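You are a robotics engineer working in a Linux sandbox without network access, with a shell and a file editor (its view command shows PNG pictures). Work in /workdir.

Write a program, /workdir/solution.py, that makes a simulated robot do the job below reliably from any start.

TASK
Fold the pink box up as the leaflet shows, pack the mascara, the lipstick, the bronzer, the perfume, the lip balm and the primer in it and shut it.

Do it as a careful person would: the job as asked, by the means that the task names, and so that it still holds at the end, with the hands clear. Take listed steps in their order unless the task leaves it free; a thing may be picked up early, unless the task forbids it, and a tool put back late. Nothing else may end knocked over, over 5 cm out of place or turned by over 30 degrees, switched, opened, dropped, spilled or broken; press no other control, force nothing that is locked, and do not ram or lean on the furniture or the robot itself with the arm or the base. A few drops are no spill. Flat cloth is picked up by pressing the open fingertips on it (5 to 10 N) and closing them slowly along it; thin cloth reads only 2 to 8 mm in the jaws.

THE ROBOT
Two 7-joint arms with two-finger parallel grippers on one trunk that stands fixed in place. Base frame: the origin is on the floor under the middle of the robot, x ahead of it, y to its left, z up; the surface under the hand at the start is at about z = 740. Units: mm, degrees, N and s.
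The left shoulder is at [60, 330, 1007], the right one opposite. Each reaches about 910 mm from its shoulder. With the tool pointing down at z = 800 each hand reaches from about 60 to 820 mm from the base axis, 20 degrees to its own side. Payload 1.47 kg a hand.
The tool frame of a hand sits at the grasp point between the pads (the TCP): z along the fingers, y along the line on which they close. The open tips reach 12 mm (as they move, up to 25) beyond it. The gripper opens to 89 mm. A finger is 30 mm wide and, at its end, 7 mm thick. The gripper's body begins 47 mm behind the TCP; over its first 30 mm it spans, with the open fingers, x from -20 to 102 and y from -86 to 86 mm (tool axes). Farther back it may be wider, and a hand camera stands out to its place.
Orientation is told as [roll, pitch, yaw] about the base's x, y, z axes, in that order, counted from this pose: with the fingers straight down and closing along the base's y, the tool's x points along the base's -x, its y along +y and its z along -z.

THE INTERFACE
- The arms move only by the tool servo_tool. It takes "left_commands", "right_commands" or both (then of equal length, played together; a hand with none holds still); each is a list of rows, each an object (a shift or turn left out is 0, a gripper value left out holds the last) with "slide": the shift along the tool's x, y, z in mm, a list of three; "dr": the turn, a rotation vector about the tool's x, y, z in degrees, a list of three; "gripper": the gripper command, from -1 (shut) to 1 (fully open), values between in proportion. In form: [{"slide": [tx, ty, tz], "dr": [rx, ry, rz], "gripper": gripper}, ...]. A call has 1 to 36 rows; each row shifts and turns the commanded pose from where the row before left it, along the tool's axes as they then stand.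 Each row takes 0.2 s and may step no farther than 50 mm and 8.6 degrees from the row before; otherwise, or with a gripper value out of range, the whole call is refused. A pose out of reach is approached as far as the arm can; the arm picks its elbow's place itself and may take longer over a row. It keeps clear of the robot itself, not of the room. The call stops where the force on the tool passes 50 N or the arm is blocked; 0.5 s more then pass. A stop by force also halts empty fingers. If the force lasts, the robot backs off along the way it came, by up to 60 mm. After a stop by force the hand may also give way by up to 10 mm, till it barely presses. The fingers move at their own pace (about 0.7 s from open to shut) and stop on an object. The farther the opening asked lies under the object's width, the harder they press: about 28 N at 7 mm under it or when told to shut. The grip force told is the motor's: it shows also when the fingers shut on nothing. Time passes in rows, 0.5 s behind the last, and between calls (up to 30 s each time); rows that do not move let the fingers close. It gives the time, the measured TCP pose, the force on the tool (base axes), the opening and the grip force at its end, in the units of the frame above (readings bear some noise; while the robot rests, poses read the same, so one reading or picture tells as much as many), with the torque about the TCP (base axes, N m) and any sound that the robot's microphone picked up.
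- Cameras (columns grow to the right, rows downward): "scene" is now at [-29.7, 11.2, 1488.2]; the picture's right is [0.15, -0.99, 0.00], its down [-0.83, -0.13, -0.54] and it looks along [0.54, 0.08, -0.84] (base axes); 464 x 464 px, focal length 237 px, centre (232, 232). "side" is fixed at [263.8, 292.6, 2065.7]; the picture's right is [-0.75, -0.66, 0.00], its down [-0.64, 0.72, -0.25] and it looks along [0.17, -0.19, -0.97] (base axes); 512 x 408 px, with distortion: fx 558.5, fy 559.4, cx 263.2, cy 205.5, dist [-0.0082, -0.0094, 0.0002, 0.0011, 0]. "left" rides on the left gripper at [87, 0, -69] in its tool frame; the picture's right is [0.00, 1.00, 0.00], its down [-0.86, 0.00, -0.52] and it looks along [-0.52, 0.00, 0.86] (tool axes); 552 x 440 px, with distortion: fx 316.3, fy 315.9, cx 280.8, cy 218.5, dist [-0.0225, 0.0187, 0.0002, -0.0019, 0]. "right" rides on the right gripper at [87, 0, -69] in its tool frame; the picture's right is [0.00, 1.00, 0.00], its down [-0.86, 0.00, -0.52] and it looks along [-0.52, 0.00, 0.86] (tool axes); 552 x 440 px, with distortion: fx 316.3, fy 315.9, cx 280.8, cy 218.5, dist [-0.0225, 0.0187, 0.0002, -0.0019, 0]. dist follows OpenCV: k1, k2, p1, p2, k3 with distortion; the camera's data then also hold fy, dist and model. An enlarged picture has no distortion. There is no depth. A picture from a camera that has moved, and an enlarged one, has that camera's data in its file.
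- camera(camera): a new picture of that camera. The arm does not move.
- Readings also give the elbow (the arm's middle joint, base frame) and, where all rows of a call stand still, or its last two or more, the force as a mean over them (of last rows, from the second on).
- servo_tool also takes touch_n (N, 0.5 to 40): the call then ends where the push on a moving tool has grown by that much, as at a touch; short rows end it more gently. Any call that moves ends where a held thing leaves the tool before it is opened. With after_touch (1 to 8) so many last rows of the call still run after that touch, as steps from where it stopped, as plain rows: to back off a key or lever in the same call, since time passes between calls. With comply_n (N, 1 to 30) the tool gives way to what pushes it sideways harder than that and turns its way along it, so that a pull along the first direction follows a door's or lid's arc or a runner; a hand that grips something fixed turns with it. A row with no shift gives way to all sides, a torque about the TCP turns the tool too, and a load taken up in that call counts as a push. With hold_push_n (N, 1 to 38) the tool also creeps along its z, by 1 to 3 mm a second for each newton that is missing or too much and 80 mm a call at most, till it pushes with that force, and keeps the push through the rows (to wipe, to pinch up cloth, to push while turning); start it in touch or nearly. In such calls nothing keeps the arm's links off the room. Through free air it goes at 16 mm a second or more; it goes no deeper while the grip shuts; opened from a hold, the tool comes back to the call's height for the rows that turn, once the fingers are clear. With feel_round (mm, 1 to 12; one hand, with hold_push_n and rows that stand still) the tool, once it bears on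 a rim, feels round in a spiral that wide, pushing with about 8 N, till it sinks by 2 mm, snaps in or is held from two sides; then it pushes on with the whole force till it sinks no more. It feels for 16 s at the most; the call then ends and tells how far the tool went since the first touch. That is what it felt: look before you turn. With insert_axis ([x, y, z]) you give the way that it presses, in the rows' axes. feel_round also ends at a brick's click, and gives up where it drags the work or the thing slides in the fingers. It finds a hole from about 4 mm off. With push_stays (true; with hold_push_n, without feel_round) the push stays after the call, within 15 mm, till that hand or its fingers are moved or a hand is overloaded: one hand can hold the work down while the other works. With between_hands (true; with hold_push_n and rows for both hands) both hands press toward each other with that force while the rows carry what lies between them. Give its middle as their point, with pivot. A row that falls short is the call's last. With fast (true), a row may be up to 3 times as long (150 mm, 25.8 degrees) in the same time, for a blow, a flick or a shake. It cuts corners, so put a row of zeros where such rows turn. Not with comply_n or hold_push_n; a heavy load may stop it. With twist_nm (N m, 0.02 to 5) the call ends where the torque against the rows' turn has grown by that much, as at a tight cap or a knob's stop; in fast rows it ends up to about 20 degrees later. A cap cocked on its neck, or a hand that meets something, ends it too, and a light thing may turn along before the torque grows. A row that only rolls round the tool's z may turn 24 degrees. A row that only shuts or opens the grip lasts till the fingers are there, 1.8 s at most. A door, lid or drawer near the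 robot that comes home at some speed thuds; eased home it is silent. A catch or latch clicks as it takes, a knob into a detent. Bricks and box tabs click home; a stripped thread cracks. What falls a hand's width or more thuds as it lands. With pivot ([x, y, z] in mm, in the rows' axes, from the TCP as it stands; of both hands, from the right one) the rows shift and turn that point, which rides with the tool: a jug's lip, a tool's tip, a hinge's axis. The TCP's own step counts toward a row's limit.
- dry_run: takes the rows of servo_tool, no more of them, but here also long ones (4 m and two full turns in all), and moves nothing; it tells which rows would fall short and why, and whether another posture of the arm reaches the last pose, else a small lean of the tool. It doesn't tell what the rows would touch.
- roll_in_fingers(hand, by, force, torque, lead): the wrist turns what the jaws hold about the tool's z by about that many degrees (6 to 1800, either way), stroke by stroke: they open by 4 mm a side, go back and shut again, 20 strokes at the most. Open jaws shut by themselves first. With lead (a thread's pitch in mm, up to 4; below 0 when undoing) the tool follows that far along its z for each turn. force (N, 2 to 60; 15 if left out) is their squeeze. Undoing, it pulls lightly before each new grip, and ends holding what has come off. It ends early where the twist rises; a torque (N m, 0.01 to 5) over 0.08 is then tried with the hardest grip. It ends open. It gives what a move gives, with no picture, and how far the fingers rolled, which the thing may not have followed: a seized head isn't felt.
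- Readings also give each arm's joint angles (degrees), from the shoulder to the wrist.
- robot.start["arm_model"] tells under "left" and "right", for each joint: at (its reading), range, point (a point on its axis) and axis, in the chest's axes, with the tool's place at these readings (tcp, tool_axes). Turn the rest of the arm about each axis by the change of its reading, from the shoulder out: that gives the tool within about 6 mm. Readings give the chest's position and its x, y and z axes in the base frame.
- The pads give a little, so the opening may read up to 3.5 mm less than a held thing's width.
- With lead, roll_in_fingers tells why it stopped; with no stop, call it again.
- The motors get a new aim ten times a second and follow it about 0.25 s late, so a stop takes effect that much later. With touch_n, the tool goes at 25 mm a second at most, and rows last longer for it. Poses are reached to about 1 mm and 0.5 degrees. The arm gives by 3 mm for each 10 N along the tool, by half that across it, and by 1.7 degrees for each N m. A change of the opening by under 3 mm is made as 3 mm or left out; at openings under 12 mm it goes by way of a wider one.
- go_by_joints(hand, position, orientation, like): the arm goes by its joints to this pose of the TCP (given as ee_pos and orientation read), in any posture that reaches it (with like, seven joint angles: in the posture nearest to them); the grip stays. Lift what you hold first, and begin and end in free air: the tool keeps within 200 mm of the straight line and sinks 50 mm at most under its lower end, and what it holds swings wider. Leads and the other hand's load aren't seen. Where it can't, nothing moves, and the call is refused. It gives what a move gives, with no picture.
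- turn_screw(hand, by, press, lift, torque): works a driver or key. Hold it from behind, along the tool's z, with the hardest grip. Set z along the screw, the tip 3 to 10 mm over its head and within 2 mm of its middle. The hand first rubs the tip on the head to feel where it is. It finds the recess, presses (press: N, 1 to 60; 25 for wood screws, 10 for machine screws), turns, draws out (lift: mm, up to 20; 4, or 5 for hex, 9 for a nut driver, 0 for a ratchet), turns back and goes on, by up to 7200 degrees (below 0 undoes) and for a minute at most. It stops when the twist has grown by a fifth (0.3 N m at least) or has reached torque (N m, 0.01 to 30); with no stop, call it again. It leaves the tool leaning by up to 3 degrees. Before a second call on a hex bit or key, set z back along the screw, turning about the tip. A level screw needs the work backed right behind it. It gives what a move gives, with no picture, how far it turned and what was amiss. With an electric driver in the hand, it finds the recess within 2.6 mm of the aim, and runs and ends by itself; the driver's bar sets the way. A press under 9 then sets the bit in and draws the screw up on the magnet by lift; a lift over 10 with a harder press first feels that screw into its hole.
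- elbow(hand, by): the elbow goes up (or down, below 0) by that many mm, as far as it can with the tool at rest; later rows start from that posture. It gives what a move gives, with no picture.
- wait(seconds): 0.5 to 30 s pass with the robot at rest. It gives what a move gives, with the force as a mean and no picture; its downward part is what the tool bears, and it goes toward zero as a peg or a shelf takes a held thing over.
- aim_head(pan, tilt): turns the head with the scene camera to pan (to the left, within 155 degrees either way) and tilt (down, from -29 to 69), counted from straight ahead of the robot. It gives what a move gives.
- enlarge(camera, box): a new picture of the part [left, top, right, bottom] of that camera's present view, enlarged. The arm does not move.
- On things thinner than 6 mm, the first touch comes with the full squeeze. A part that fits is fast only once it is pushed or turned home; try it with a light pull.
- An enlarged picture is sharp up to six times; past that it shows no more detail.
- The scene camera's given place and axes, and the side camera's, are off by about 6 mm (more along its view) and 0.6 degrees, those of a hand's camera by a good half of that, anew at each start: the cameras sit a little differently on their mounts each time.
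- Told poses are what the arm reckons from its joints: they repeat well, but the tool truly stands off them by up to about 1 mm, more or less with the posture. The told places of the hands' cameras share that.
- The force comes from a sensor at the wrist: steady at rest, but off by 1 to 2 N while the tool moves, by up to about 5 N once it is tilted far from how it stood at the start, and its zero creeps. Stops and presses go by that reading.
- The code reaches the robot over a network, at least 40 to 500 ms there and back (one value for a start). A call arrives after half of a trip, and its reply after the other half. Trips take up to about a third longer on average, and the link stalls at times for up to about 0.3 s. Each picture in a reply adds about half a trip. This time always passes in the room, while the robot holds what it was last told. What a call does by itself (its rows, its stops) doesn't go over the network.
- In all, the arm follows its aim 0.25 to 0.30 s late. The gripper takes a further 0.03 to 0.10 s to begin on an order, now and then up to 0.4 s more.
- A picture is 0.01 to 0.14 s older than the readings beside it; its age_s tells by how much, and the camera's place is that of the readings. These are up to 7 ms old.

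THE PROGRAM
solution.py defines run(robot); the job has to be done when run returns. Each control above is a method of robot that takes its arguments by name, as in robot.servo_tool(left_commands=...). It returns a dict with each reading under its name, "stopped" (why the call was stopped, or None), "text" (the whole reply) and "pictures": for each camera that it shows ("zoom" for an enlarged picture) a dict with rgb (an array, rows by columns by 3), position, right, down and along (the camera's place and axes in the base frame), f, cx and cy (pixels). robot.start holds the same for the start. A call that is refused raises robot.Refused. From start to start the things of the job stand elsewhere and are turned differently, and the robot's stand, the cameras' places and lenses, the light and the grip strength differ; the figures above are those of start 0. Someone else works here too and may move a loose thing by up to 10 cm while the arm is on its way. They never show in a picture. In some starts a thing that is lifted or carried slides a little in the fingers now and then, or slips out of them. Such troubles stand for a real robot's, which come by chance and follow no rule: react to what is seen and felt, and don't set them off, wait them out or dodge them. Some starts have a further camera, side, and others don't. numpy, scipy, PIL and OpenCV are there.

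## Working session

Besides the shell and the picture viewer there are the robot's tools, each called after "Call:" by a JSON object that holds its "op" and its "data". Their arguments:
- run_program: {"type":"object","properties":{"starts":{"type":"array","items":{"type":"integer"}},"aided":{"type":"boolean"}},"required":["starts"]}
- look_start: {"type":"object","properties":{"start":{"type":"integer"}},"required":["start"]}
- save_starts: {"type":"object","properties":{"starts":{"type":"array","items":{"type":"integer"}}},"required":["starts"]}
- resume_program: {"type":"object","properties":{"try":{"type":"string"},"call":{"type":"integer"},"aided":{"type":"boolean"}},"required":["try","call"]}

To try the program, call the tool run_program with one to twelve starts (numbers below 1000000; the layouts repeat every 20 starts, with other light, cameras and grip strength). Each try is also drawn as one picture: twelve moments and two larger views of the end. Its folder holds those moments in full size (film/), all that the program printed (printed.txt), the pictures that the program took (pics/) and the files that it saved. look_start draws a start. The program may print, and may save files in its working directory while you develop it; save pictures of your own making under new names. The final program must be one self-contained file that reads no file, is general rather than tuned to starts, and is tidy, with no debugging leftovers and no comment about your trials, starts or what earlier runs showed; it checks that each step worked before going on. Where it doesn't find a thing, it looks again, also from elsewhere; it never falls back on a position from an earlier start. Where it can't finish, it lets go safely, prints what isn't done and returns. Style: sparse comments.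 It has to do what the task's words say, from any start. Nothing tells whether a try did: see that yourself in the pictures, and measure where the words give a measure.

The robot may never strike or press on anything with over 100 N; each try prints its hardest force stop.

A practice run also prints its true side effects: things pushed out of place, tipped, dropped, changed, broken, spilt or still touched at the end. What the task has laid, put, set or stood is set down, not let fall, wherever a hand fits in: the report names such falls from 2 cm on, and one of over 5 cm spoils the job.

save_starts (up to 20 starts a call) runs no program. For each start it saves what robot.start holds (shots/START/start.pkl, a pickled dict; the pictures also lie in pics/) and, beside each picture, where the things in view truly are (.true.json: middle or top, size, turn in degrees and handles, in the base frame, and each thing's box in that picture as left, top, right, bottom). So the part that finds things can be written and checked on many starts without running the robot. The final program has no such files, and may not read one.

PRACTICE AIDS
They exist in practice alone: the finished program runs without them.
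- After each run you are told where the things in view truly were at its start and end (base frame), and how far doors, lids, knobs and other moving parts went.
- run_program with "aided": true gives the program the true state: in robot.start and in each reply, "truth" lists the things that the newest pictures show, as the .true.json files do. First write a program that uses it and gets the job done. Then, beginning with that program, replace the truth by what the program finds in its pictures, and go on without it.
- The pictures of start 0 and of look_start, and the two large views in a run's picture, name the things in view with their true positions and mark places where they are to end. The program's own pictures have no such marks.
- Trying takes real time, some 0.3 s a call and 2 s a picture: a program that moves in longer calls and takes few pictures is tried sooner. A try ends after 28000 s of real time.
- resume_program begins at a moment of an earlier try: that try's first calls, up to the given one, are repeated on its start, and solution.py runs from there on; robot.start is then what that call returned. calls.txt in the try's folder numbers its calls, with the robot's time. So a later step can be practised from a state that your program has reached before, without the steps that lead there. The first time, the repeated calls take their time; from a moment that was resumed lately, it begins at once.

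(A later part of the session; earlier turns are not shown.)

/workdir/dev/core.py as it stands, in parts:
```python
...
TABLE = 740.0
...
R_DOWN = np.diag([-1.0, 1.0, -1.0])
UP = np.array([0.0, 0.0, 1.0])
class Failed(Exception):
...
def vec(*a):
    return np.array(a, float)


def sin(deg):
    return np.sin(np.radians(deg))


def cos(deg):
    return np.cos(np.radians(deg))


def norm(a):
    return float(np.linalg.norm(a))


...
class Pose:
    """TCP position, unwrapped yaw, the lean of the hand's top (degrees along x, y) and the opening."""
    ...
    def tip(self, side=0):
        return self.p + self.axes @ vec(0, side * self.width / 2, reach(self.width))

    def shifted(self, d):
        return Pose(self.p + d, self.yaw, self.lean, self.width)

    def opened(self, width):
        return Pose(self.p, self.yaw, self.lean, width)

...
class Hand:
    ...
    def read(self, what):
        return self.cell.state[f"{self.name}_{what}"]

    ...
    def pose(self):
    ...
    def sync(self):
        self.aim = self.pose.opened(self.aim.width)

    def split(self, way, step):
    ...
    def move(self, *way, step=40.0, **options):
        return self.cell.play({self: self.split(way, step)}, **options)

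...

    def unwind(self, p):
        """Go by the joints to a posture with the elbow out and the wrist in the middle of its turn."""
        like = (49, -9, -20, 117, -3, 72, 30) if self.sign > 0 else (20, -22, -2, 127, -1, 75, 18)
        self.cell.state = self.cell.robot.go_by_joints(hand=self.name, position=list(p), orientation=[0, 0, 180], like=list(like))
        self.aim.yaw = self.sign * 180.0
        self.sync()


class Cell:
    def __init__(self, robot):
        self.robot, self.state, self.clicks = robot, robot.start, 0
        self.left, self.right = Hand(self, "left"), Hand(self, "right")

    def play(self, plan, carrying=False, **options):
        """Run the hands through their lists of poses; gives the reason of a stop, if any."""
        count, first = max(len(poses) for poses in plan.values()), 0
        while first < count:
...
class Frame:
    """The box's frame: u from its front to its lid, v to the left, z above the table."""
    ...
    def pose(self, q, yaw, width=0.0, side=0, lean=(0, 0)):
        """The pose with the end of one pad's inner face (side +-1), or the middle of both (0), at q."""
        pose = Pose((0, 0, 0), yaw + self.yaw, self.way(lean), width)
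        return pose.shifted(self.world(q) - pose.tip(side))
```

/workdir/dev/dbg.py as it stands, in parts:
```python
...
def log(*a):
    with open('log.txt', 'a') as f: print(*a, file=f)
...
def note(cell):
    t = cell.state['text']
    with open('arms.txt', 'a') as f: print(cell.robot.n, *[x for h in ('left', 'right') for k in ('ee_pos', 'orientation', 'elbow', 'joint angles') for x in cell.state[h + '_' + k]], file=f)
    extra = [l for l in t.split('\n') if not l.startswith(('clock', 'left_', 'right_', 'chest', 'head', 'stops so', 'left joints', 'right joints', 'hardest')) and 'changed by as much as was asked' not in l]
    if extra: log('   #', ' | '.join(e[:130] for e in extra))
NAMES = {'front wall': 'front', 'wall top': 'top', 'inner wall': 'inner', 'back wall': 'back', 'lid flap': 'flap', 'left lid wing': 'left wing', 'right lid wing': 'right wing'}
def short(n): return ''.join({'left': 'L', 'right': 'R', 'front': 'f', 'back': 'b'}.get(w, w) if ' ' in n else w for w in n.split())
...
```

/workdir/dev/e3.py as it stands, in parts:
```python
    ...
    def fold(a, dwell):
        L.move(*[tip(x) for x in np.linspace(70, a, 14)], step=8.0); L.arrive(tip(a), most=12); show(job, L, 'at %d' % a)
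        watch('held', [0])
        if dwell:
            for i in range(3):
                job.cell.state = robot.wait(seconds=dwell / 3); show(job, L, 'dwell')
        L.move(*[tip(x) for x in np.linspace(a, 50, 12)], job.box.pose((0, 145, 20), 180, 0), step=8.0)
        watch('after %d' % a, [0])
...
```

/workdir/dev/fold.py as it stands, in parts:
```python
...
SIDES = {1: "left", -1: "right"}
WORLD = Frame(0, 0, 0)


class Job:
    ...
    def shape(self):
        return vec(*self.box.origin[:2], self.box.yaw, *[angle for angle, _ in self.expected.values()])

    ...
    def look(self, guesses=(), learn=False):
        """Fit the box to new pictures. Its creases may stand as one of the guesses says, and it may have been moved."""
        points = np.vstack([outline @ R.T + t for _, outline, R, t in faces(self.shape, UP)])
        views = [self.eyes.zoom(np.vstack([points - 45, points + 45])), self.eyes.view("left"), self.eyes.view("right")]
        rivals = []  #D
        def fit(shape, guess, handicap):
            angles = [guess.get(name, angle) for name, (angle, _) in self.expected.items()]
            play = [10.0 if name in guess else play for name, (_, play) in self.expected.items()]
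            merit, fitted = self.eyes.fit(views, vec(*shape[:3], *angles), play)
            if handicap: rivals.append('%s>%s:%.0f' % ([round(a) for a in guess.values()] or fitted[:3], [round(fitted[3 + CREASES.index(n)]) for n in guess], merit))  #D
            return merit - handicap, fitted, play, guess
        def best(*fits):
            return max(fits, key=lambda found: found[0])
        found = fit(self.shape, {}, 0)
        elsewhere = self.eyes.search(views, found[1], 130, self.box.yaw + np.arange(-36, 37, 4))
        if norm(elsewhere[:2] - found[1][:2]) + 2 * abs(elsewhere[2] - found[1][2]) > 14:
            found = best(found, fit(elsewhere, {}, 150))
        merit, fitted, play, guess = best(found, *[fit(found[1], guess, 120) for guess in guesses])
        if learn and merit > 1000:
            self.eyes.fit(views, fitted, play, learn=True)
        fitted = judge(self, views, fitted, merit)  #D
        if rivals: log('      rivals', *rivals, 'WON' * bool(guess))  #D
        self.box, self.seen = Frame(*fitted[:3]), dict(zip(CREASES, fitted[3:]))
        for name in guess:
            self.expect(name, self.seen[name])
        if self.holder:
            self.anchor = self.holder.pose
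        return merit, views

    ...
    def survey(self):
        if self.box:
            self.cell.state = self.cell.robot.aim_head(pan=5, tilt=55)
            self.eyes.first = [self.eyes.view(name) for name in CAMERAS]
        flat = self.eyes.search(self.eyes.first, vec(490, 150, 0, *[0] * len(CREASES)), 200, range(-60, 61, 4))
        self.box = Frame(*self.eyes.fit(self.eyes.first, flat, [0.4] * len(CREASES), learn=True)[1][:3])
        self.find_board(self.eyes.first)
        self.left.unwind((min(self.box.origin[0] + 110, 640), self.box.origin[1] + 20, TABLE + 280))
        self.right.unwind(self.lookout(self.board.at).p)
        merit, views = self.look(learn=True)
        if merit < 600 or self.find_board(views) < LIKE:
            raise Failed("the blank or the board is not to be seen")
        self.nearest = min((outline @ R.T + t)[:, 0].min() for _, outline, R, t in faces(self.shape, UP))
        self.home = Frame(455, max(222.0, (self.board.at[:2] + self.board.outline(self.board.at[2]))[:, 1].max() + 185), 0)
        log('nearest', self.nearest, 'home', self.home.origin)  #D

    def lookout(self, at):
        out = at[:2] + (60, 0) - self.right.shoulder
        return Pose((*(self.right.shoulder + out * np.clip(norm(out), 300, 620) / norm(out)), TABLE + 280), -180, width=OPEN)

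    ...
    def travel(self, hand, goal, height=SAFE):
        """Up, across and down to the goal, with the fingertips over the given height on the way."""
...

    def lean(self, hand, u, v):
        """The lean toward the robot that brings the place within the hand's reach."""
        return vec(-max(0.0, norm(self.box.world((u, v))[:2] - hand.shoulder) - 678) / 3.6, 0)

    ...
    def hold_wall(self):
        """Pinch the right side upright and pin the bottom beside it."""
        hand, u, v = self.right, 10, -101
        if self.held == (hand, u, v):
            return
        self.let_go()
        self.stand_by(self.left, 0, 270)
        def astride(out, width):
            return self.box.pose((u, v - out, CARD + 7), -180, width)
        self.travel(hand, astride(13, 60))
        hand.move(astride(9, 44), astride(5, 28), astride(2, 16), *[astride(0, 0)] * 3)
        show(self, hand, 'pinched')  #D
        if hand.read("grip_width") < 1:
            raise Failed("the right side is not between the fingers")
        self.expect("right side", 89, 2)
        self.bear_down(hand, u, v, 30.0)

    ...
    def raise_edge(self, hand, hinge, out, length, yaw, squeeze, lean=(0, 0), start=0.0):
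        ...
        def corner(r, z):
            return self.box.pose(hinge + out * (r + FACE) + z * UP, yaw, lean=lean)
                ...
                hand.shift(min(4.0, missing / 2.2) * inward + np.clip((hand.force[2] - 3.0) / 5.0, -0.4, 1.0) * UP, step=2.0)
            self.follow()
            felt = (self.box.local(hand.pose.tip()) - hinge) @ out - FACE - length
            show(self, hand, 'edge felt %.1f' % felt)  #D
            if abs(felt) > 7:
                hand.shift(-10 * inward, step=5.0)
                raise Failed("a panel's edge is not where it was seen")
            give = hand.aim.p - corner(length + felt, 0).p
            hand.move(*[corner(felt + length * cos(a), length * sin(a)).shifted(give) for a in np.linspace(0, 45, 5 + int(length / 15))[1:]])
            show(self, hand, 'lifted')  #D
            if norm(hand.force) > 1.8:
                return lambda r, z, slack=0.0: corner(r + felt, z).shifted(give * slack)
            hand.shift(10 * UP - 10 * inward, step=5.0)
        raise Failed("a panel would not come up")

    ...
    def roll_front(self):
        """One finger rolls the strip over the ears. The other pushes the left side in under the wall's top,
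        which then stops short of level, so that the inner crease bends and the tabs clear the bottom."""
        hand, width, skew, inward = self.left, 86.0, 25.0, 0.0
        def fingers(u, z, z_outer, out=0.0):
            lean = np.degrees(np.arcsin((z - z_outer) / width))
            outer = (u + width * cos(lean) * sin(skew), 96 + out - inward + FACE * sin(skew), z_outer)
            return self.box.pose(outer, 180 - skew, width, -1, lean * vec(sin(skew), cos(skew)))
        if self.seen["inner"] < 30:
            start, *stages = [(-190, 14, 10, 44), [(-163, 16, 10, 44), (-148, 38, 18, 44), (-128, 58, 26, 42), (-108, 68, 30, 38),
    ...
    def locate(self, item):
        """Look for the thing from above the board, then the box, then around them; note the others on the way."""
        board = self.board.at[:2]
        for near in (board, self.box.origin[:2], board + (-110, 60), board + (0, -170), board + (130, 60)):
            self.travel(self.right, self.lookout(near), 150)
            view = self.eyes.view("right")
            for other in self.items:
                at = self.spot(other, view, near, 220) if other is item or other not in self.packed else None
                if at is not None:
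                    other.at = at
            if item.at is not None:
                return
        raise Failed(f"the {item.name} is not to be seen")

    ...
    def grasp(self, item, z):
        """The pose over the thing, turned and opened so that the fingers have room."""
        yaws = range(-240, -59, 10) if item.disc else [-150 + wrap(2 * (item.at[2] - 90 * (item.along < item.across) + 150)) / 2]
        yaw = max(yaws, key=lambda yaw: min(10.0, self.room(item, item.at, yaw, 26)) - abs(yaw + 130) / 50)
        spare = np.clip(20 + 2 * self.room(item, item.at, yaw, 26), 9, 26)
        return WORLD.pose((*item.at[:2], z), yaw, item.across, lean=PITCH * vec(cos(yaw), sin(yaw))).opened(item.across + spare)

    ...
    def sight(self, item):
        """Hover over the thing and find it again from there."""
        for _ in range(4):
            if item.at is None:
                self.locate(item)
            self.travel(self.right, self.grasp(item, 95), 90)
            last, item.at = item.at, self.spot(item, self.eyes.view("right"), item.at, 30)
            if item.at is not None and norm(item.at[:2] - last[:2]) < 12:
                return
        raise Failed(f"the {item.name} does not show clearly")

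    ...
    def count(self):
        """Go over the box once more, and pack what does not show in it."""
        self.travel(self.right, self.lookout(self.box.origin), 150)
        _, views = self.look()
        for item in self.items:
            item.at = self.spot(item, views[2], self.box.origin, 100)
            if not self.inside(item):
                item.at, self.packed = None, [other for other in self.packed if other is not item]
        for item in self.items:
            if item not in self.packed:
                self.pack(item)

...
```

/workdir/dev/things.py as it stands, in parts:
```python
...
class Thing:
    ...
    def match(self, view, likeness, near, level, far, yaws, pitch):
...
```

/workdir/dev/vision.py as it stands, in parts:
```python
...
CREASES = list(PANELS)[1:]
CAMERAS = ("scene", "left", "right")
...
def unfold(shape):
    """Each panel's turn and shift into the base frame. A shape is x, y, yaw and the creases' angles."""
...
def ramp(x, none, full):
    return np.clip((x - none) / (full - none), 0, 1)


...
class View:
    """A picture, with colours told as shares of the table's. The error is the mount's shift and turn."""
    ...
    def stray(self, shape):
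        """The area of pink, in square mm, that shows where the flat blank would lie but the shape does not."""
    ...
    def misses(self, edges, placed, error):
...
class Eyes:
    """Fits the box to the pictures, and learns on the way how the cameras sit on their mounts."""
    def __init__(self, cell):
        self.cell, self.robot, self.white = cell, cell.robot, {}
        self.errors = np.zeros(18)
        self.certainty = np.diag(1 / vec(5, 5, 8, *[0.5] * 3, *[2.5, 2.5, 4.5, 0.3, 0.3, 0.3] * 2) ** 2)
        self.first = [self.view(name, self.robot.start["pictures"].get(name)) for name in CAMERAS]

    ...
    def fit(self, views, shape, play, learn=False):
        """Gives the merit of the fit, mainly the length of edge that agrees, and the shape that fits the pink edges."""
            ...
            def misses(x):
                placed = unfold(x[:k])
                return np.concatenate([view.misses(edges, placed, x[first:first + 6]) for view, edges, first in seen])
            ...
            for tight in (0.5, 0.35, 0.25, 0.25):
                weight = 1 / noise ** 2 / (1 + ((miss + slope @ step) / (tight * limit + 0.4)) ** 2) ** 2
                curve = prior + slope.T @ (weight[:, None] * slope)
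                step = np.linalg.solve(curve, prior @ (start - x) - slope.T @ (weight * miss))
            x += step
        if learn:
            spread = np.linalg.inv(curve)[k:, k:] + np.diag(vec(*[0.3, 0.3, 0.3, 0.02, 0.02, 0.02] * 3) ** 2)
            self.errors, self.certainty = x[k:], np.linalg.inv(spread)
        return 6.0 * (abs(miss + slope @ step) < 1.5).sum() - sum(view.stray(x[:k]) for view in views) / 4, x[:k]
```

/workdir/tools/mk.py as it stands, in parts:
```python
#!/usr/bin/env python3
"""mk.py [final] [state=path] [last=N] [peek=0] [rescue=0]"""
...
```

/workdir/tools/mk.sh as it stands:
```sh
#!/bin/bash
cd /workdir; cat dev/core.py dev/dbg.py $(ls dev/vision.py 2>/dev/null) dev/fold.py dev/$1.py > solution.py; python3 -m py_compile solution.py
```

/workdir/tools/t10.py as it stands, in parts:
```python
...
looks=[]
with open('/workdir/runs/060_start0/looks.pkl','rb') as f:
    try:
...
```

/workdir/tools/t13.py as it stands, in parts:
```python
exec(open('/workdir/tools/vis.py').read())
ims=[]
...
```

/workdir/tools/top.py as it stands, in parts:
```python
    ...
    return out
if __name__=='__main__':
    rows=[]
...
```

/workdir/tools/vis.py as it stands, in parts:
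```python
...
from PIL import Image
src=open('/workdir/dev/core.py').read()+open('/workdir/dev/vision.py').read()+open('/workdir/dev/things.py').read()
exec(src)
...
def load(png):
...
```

```bash
cd /workdir && python3 - <<'E'
p='dev/vision.py'; s=open(p).read()
s=s.replace('''        return 6.0 * (abs(miss + slope @ step) < 1.5).sum() - sum(view.stray(x[:k]) for view in views) / 4, x[:k]
''','''        merit, placed = -sum(view.stray(x[:k]) for view in views) / 4, unfold(x[:k])
        for view, edges, first in seen:
            agree = abs(view.misses(edges, placed, x[first:first + 6])) < 1.5
            found, scale = edges[2][agree], edges[4][agree]
            crowd = ramp(np.linalg.norm(found[:, None] - found, axis=2) * scale[:, None], 6, 0).sum(1)
            merit += (6 / crowd).sum()
        return merit, x[:k]
''')
open(p,'w').write(s)
E
cat > tools/t14.py <<'E'
exec(open('/workdir/tools/vis.py').read())
import glob,re,os
def looks(run):
    L=[]
    with open(run+'/looks.pkl','rb') as f:
        while True:
            try: L.append(pickle.load(f))
            except EOFError: break
    Z=sorted(glob.glob(run+'/pics/*_zoom.png'),key=lambda p:int(os.path.basename(p).split('_')[0]))
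    step={}; cur=None
    for l in open(run+'/log.txt'):
        if l.startswith('STEP'): cur=int(l.split()[1])
        m=re.match(r'\s+LOOK( BAD)? n=(\d+)',l)
        if m: step[int(m.group(2))]=cur
    for l,z in zip(L,Z): l['z']=z; l['step']=step[l['n']]
    return L
def setup(l):
    k=int(os.path.basename(l['z']).split('_')[0]); d=os.path.dirname(l['z'])
    E=Eyes.__new__(Eyes); E.errors,E.certainty=l['errors'],l['certainty']
    V=[View(n,load(f'{d}/{k+i:03d}_{f}.png'),l['white'][n],E.errors.reshape(3,6)[i]) for i,(n,f) in enumerate(zip(CAMERAS,('zoom','left','right')))]
    return E,V
FRONT=[dict(zip(("front","top","inner"),a)) for a in ((0,0,0),(12,18,1),(35,25,3),(48,45,20),(50,50,58),(90,73,107))]
LID=[dict(zip(("back","lid","flap"),a)) for a in ((36,0,45),(48,18,45),(55,40,48),(75,58,50),(88,76,95),(88,92,87))]
def one(n,r): return [{n:a} for a in np.linspace(0,r,4)]
G={2:one('right side',73),3:one('left side',73),4:one('right front ear',89),5:one('right back ear',89),6:one('left back ear',89),7:one('left front ear',89),8:FRONT,9:FRONT,11:one('left wing',90),12:one('right wing',90),13:one('flap',45),14:one('back',39),22:LID}
def rivals(E,V,shape,play,guesses):
    m0,f0=E.fit(V,shape,play); out=[]
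    for g in guesses:
        s=vec(*f0[:3],*[g.get(n,a) for n,a in zip(CREASES,shape[3:])]); p=[10 if n in g else q for n,q in zip(CREASES,play)]
        m,f=E.fit(V,s,p); out.append((round(m-m0),[round(f[3+CREASES.index(n)]) for n in g]))
    return m0,[round(f0[3+CREASES.index(n)]) for n in guesses[0]],out
if __name__=='__main__':
  for run in sys.argv[1:]:
    L=looks(run); print(run); prev=None
    for st,gs in G.items():
        ls=[l for l in L if l['step']==st]
        names=list(gs[0]); idx=[3+CREASES.index(n) for n in names]
        after=[l for l in ls if any(abs(l['shape'][i]-ls[0]['shape'][i])>3 for i in idx) and (st!=9 or l['shape'][idx[1]]>80)] or ls[:1]*(len(ls)==1)
        if not after: continue
        l=after[0]; E,V=setup(l); m0,f,o=rivals(E,V,l['shape'],l['play'],gs)
        print(st,names[0],'DONE n=%d'%l['n'],round(m0),f,'truth',[l['angles'].get(n) for n in names],'best',max(o),'!!!'*(max(o)[0]>80))
        b=[x for x in L if x['n']<l['n'] and (x['step']<st or x is ls[0])][-1]
        if st==9: b=[x for x in L if x['step']==8][-1]
        sh=b['shape'].copy(); pl=list(b['play'])
        for i in idx: sh[i]=l['shape'][i]; pl[i-3]=l['play'][i-3]
        E,V=setup(b); m0,f,o=rivals(E,V,sh,pl,gs)
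        print('      UNDONE n=%d'%b['n'],round(m0),f,'truth',[b['angles'].get(n) for n in names],'best',max(o),'???'*(max(o)[0]<150))
E
(timeout 560 python3 tools/t14.py runs/072_start7 > /tmp/a.txt 2>&1 &  timeout 560 python3 tools/t14.py runs/072_start4 > /tmp/b.txt 2>&1; wait); cat /tmp/a.txt /tmp/b.txt
```

```text
runs/072_start7
2 right side DONE n=44 1190 [73] truth [72.1] best (0, [72]) 
      UNDONE n=29 -2401 [73] truth [0.0] best (4303, [2]) 
3 left side DONE n=68 1246 [72] truth [71.7] best (0, [72]) 
      UNDONE n=54 -802 [53] truth [0.0] best (2584, [1]) 
4 right front ear DONE n=110 1093 [90] truth [89.0] best (0, [91]) 
      UNDONE n=103 1708 [89] truth [None] best (51, [-1]) ???
5 right back ear DONE n=117 1398 [87] truth [89.0] best (-12, [85]) 
      UNDONE n=110 1088 [89] truth [None] best (4, [59]) ???
6 left back ear DONE n=134 1219 [87] truth [89.0] best (0, [86]) 
      UNDONE n=127 1456 [89] truth [None] best (92, [0]) ???
7 left front ear DONE n=141 1051 [90] truth [89.3] best (11, [60]) 
      UNDONE n=134 876 [89] truth [None] best (357, [-2]) 
8 front DONE n=167 611 [10, 20, 2] truth [9.2, 20.6, 1.3] best (5, [11, 12, 10]) 
      UNDONE n=141 1053 [-1, 8, -7] truth [0.0, -0.0, -0.0] best (-6, [0, 7, -8]) ???
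9 front DONE n=208 1359 [89, 87, 92] truth [89.3, 89.5, 89.5] best (0, [90, 73, 107]) 
      UNDONE n=167 -476 [89, 87, 92] truth [9.2, 20.6, 1.3] best (1093, [11, 12, 10]) 
11 left wing DONE n=252 1364 [88] truth [89.3] best (12, [88]) 
      UNDONE n=237 548 [90] truth [0.0] best (965, [0]) 
12 right wing DONE n=280 1313 [96] truth [89.3] best (4, [98]) 
      UNDONE n=264 379 [90] truth [0.4] best (1185, [-1]) 
13 flap DONE n=358 1232 [46] truth [43.9] best (3, [46]) 
      UNDONE n=344 1216 [1] truth [0.1] best (4, [0]) ???
14 back DONE n=383 1398 [35] truth [33.4] best (4, [34]) 
      UNDONE n=368 -1555 [41] truth [0.0] best (2899, [0]) 
22 back DONE n=504 959 [88, 91, 87] truth [None, None, None] best (6, [88, 90, 95]) 
      UNDONE n=484 -7694 [91, 95, 87] truth [None, None, None] best (8905, [34, -1, 47]) 
runs/072_start4
2 right side DONE n=42 1205 [74] truth [73.8] best (0, [74]) 
      UNDONE n=27 -2498 [74] truth [0.0] best (4427, [2]) 
3 left side DONE n=67 1199 [74] truth [73.8] best (0, [74]) 
      UNDONE n=54 -851 [55] truth [0.0] best (2559, [0]) 
4 right front ear DONE n=109 1086 [90] truth [90.5] best (0, [92]) 
      UNDONE n=102 1715 [89] truth [None] best (33, [-1]) ???
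5 right back ear DONE n=116 1485 [88] truth [90.9] best (0, [87]) 
      UNDONE n=109 1056 [89] truth [None] best (29, [-3]) ???
6 left back ear DONE n=133 1257 [88] truth [90.5] best (-19, [88]) 
      UNDONE n=126 1383 [89] truth [None] best (88, [-1]) ???
7 left front ear DONE n=140 1096 [90] truth [90.6] best (0, [91]) 
      UNDONE n=133 877 [89] truth [None] best (399, [-3]) 
8 front DONE n=155 615 [18, 15, -2] truth [18.5, 9.0, 1.4] best (1, [18, 15, -2]) 
      UNDONE n=140 1096 [-1, 8, -7] truth [0.0, -0.0, -0.0] best (-2, [-1, 8, -7]) ???
9 front DONE n=197 1355 [89, 87, 92] truth [89.3, 86.9, 92.2] best (-4, [90, 73, 107]) 
      UNDONE n=155 -670 [89, 87, 92] truth [18.5, 9.0, 1.4] best (1285, [18, 15, -2]) 
11 left wing DONE n=241 1337 [91] truth [91.3] best (15, [90]) 
      UNDONE n=227 622 [90] truth [0.0] best (982, [0]) 
12 right wing DONE n=267 1160 [90] truth [91.2] best (0, [77]) 
      UNDONE n=252 391 [95] truth [0.4] best (1158, [-1]) 
13 flap DONE n=320 1207 [46] truth [46.9] best (4, [46]) 
      UNDONE n=305 1156 [2] truth [0.1] best (39, [0]) ???
14 back DONE n=346 1442 [37] truth [35.7] best (0, [37]) 
      UNDONE n=331 -441 [29] truth [0.0] best (1909, [0]) 
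22 back DONE n=483 980 [88, 93, 87] truth [None, None, None] best (1, [88, 93, 95]) 
      UNDONE n=463 -7638 [88, 92, 87] truth [None, None, None] best (8851, [37, -1, 46]) 
```

```bash
cd /workdir && python3 - <<'E'
p='dev/core.py'; s=open(p).read()
a=s.index('    def unwind(self, p):'); b=s.index('class Cell:')
s=s[:a]+'''    def swing(self, goal, arm):
        """Go by the joints, into the posture nearest to the given one for the first six, with the wrist's turn as the yaw asks."""
        orientation = Rotation.from_matrix(goal.axes @ R_DOWN).as_euler("xyz", degrees=True)
        roll = arm[0] + arm[2] + self.sign * 180 - goal.yaw
        self.cell.state = self.cell.robot.go_by_joints(hand=self.name, position=goal.p.tolist(), orientation=orientation.tolist(),
                                                       like=[*arm, float(roll)])
        note(self.cell)  #D
        self.aim.yaw = goal.yaw
        self.sync()


'''+s[b:]
open(p,'w').write(s)
p='dev/fold.py'; s=open(p).read()
s=s.replace('''WORLD = Frame(0, 0, 0)
''','''WORLD = Frame(0, 0, 0)
LEFT_ARM, RIGHT_ARM, ELBOW_IN = (49, -9, -20, 117, -3, 72), (20, -22, -2, 127, -1, 75), (75, 20, -50, 120, 15, 65)
''')
s=s.replace('''        self.left.unwind((min(self.box.origin[0] + 110, 640), self.box.origin[1] + 20, TABLE + 280))
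        self.right.unwind(self.lookout(self.board.at).p)
''','''        self.left.swing(Pose((min(self.box.origin[0] + 110, 640), self.box.origin[1] + 20, TABLE + 280), 180), LEFT_ARM)
        self.right.swing(self.lookout(self.board.at), ELBOW_IN)
''')
s=s.replace("LEFT_ARM, RIGHT_ARM, ELBOW_IN = (49, -9, -20, 117, -3, 72), (20, -22, -2, 127, -1, 75), (75, 20, -50, 120, 15, 65)","LEFT_ARM, ELBOW_IN = (49, -9, -20, 117, -3, 72), (75, 20, -50, 120, 15, 65)")
s=s.replace('''    def lean(self, hand, u, v):''','''    def reach_out(self, goal):
        """Take the right hand there with its elbow leaning in, away from the room's wall."""
        def over(pose):
            return pose.shifted(UP * max(2.0, TABLE + 140 - pose.tip()[2]))
        self.right.sync()
        self.right.move(over(self.right.aim).opened(goal.width))
        self.right.swing(over(goal), ELBOW_IN)
        self.travel(self.right, goal, 90)

    def lean(self, hand, u, v):''')
s=s.replace("self.travel(self.right, self.lookout(near), 150)","self.reach_out(self.lookout(near))")
s=s.replace("self.travel(self.right, self.grasp(item, 95), 90)","self.reach_out(self.grasp(item, 95))")
s=s.replace("self.travel(self.right, self.lookout(self.box.origin), 150)","self.reach_out(self.lookout(self.box.origin))")
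s=s.replace("fit(found[1], guess, 120)","fit(found[1], guess, 70)")
s=s.replace('''            hand.move(*[corner(felt + length * cos(a), length * sin(a)).shifted(give) for a in np.linspace(0, 45, 5 + int(length / 15))[1:]])
''','''            arc = np.linspace(0, 45, 5 + int(length / 15))[1:]
            if hand.move(*[corner(felt + length * cos(a), length * sin(a)).shifted(give) for a in arc]):
                raise Failed("the hold on the box was overloaded")
''')
open(p,'w').write(s)
E
python3 tools/mk.py peek=0 rescue=0
```

```text
(no output)
```

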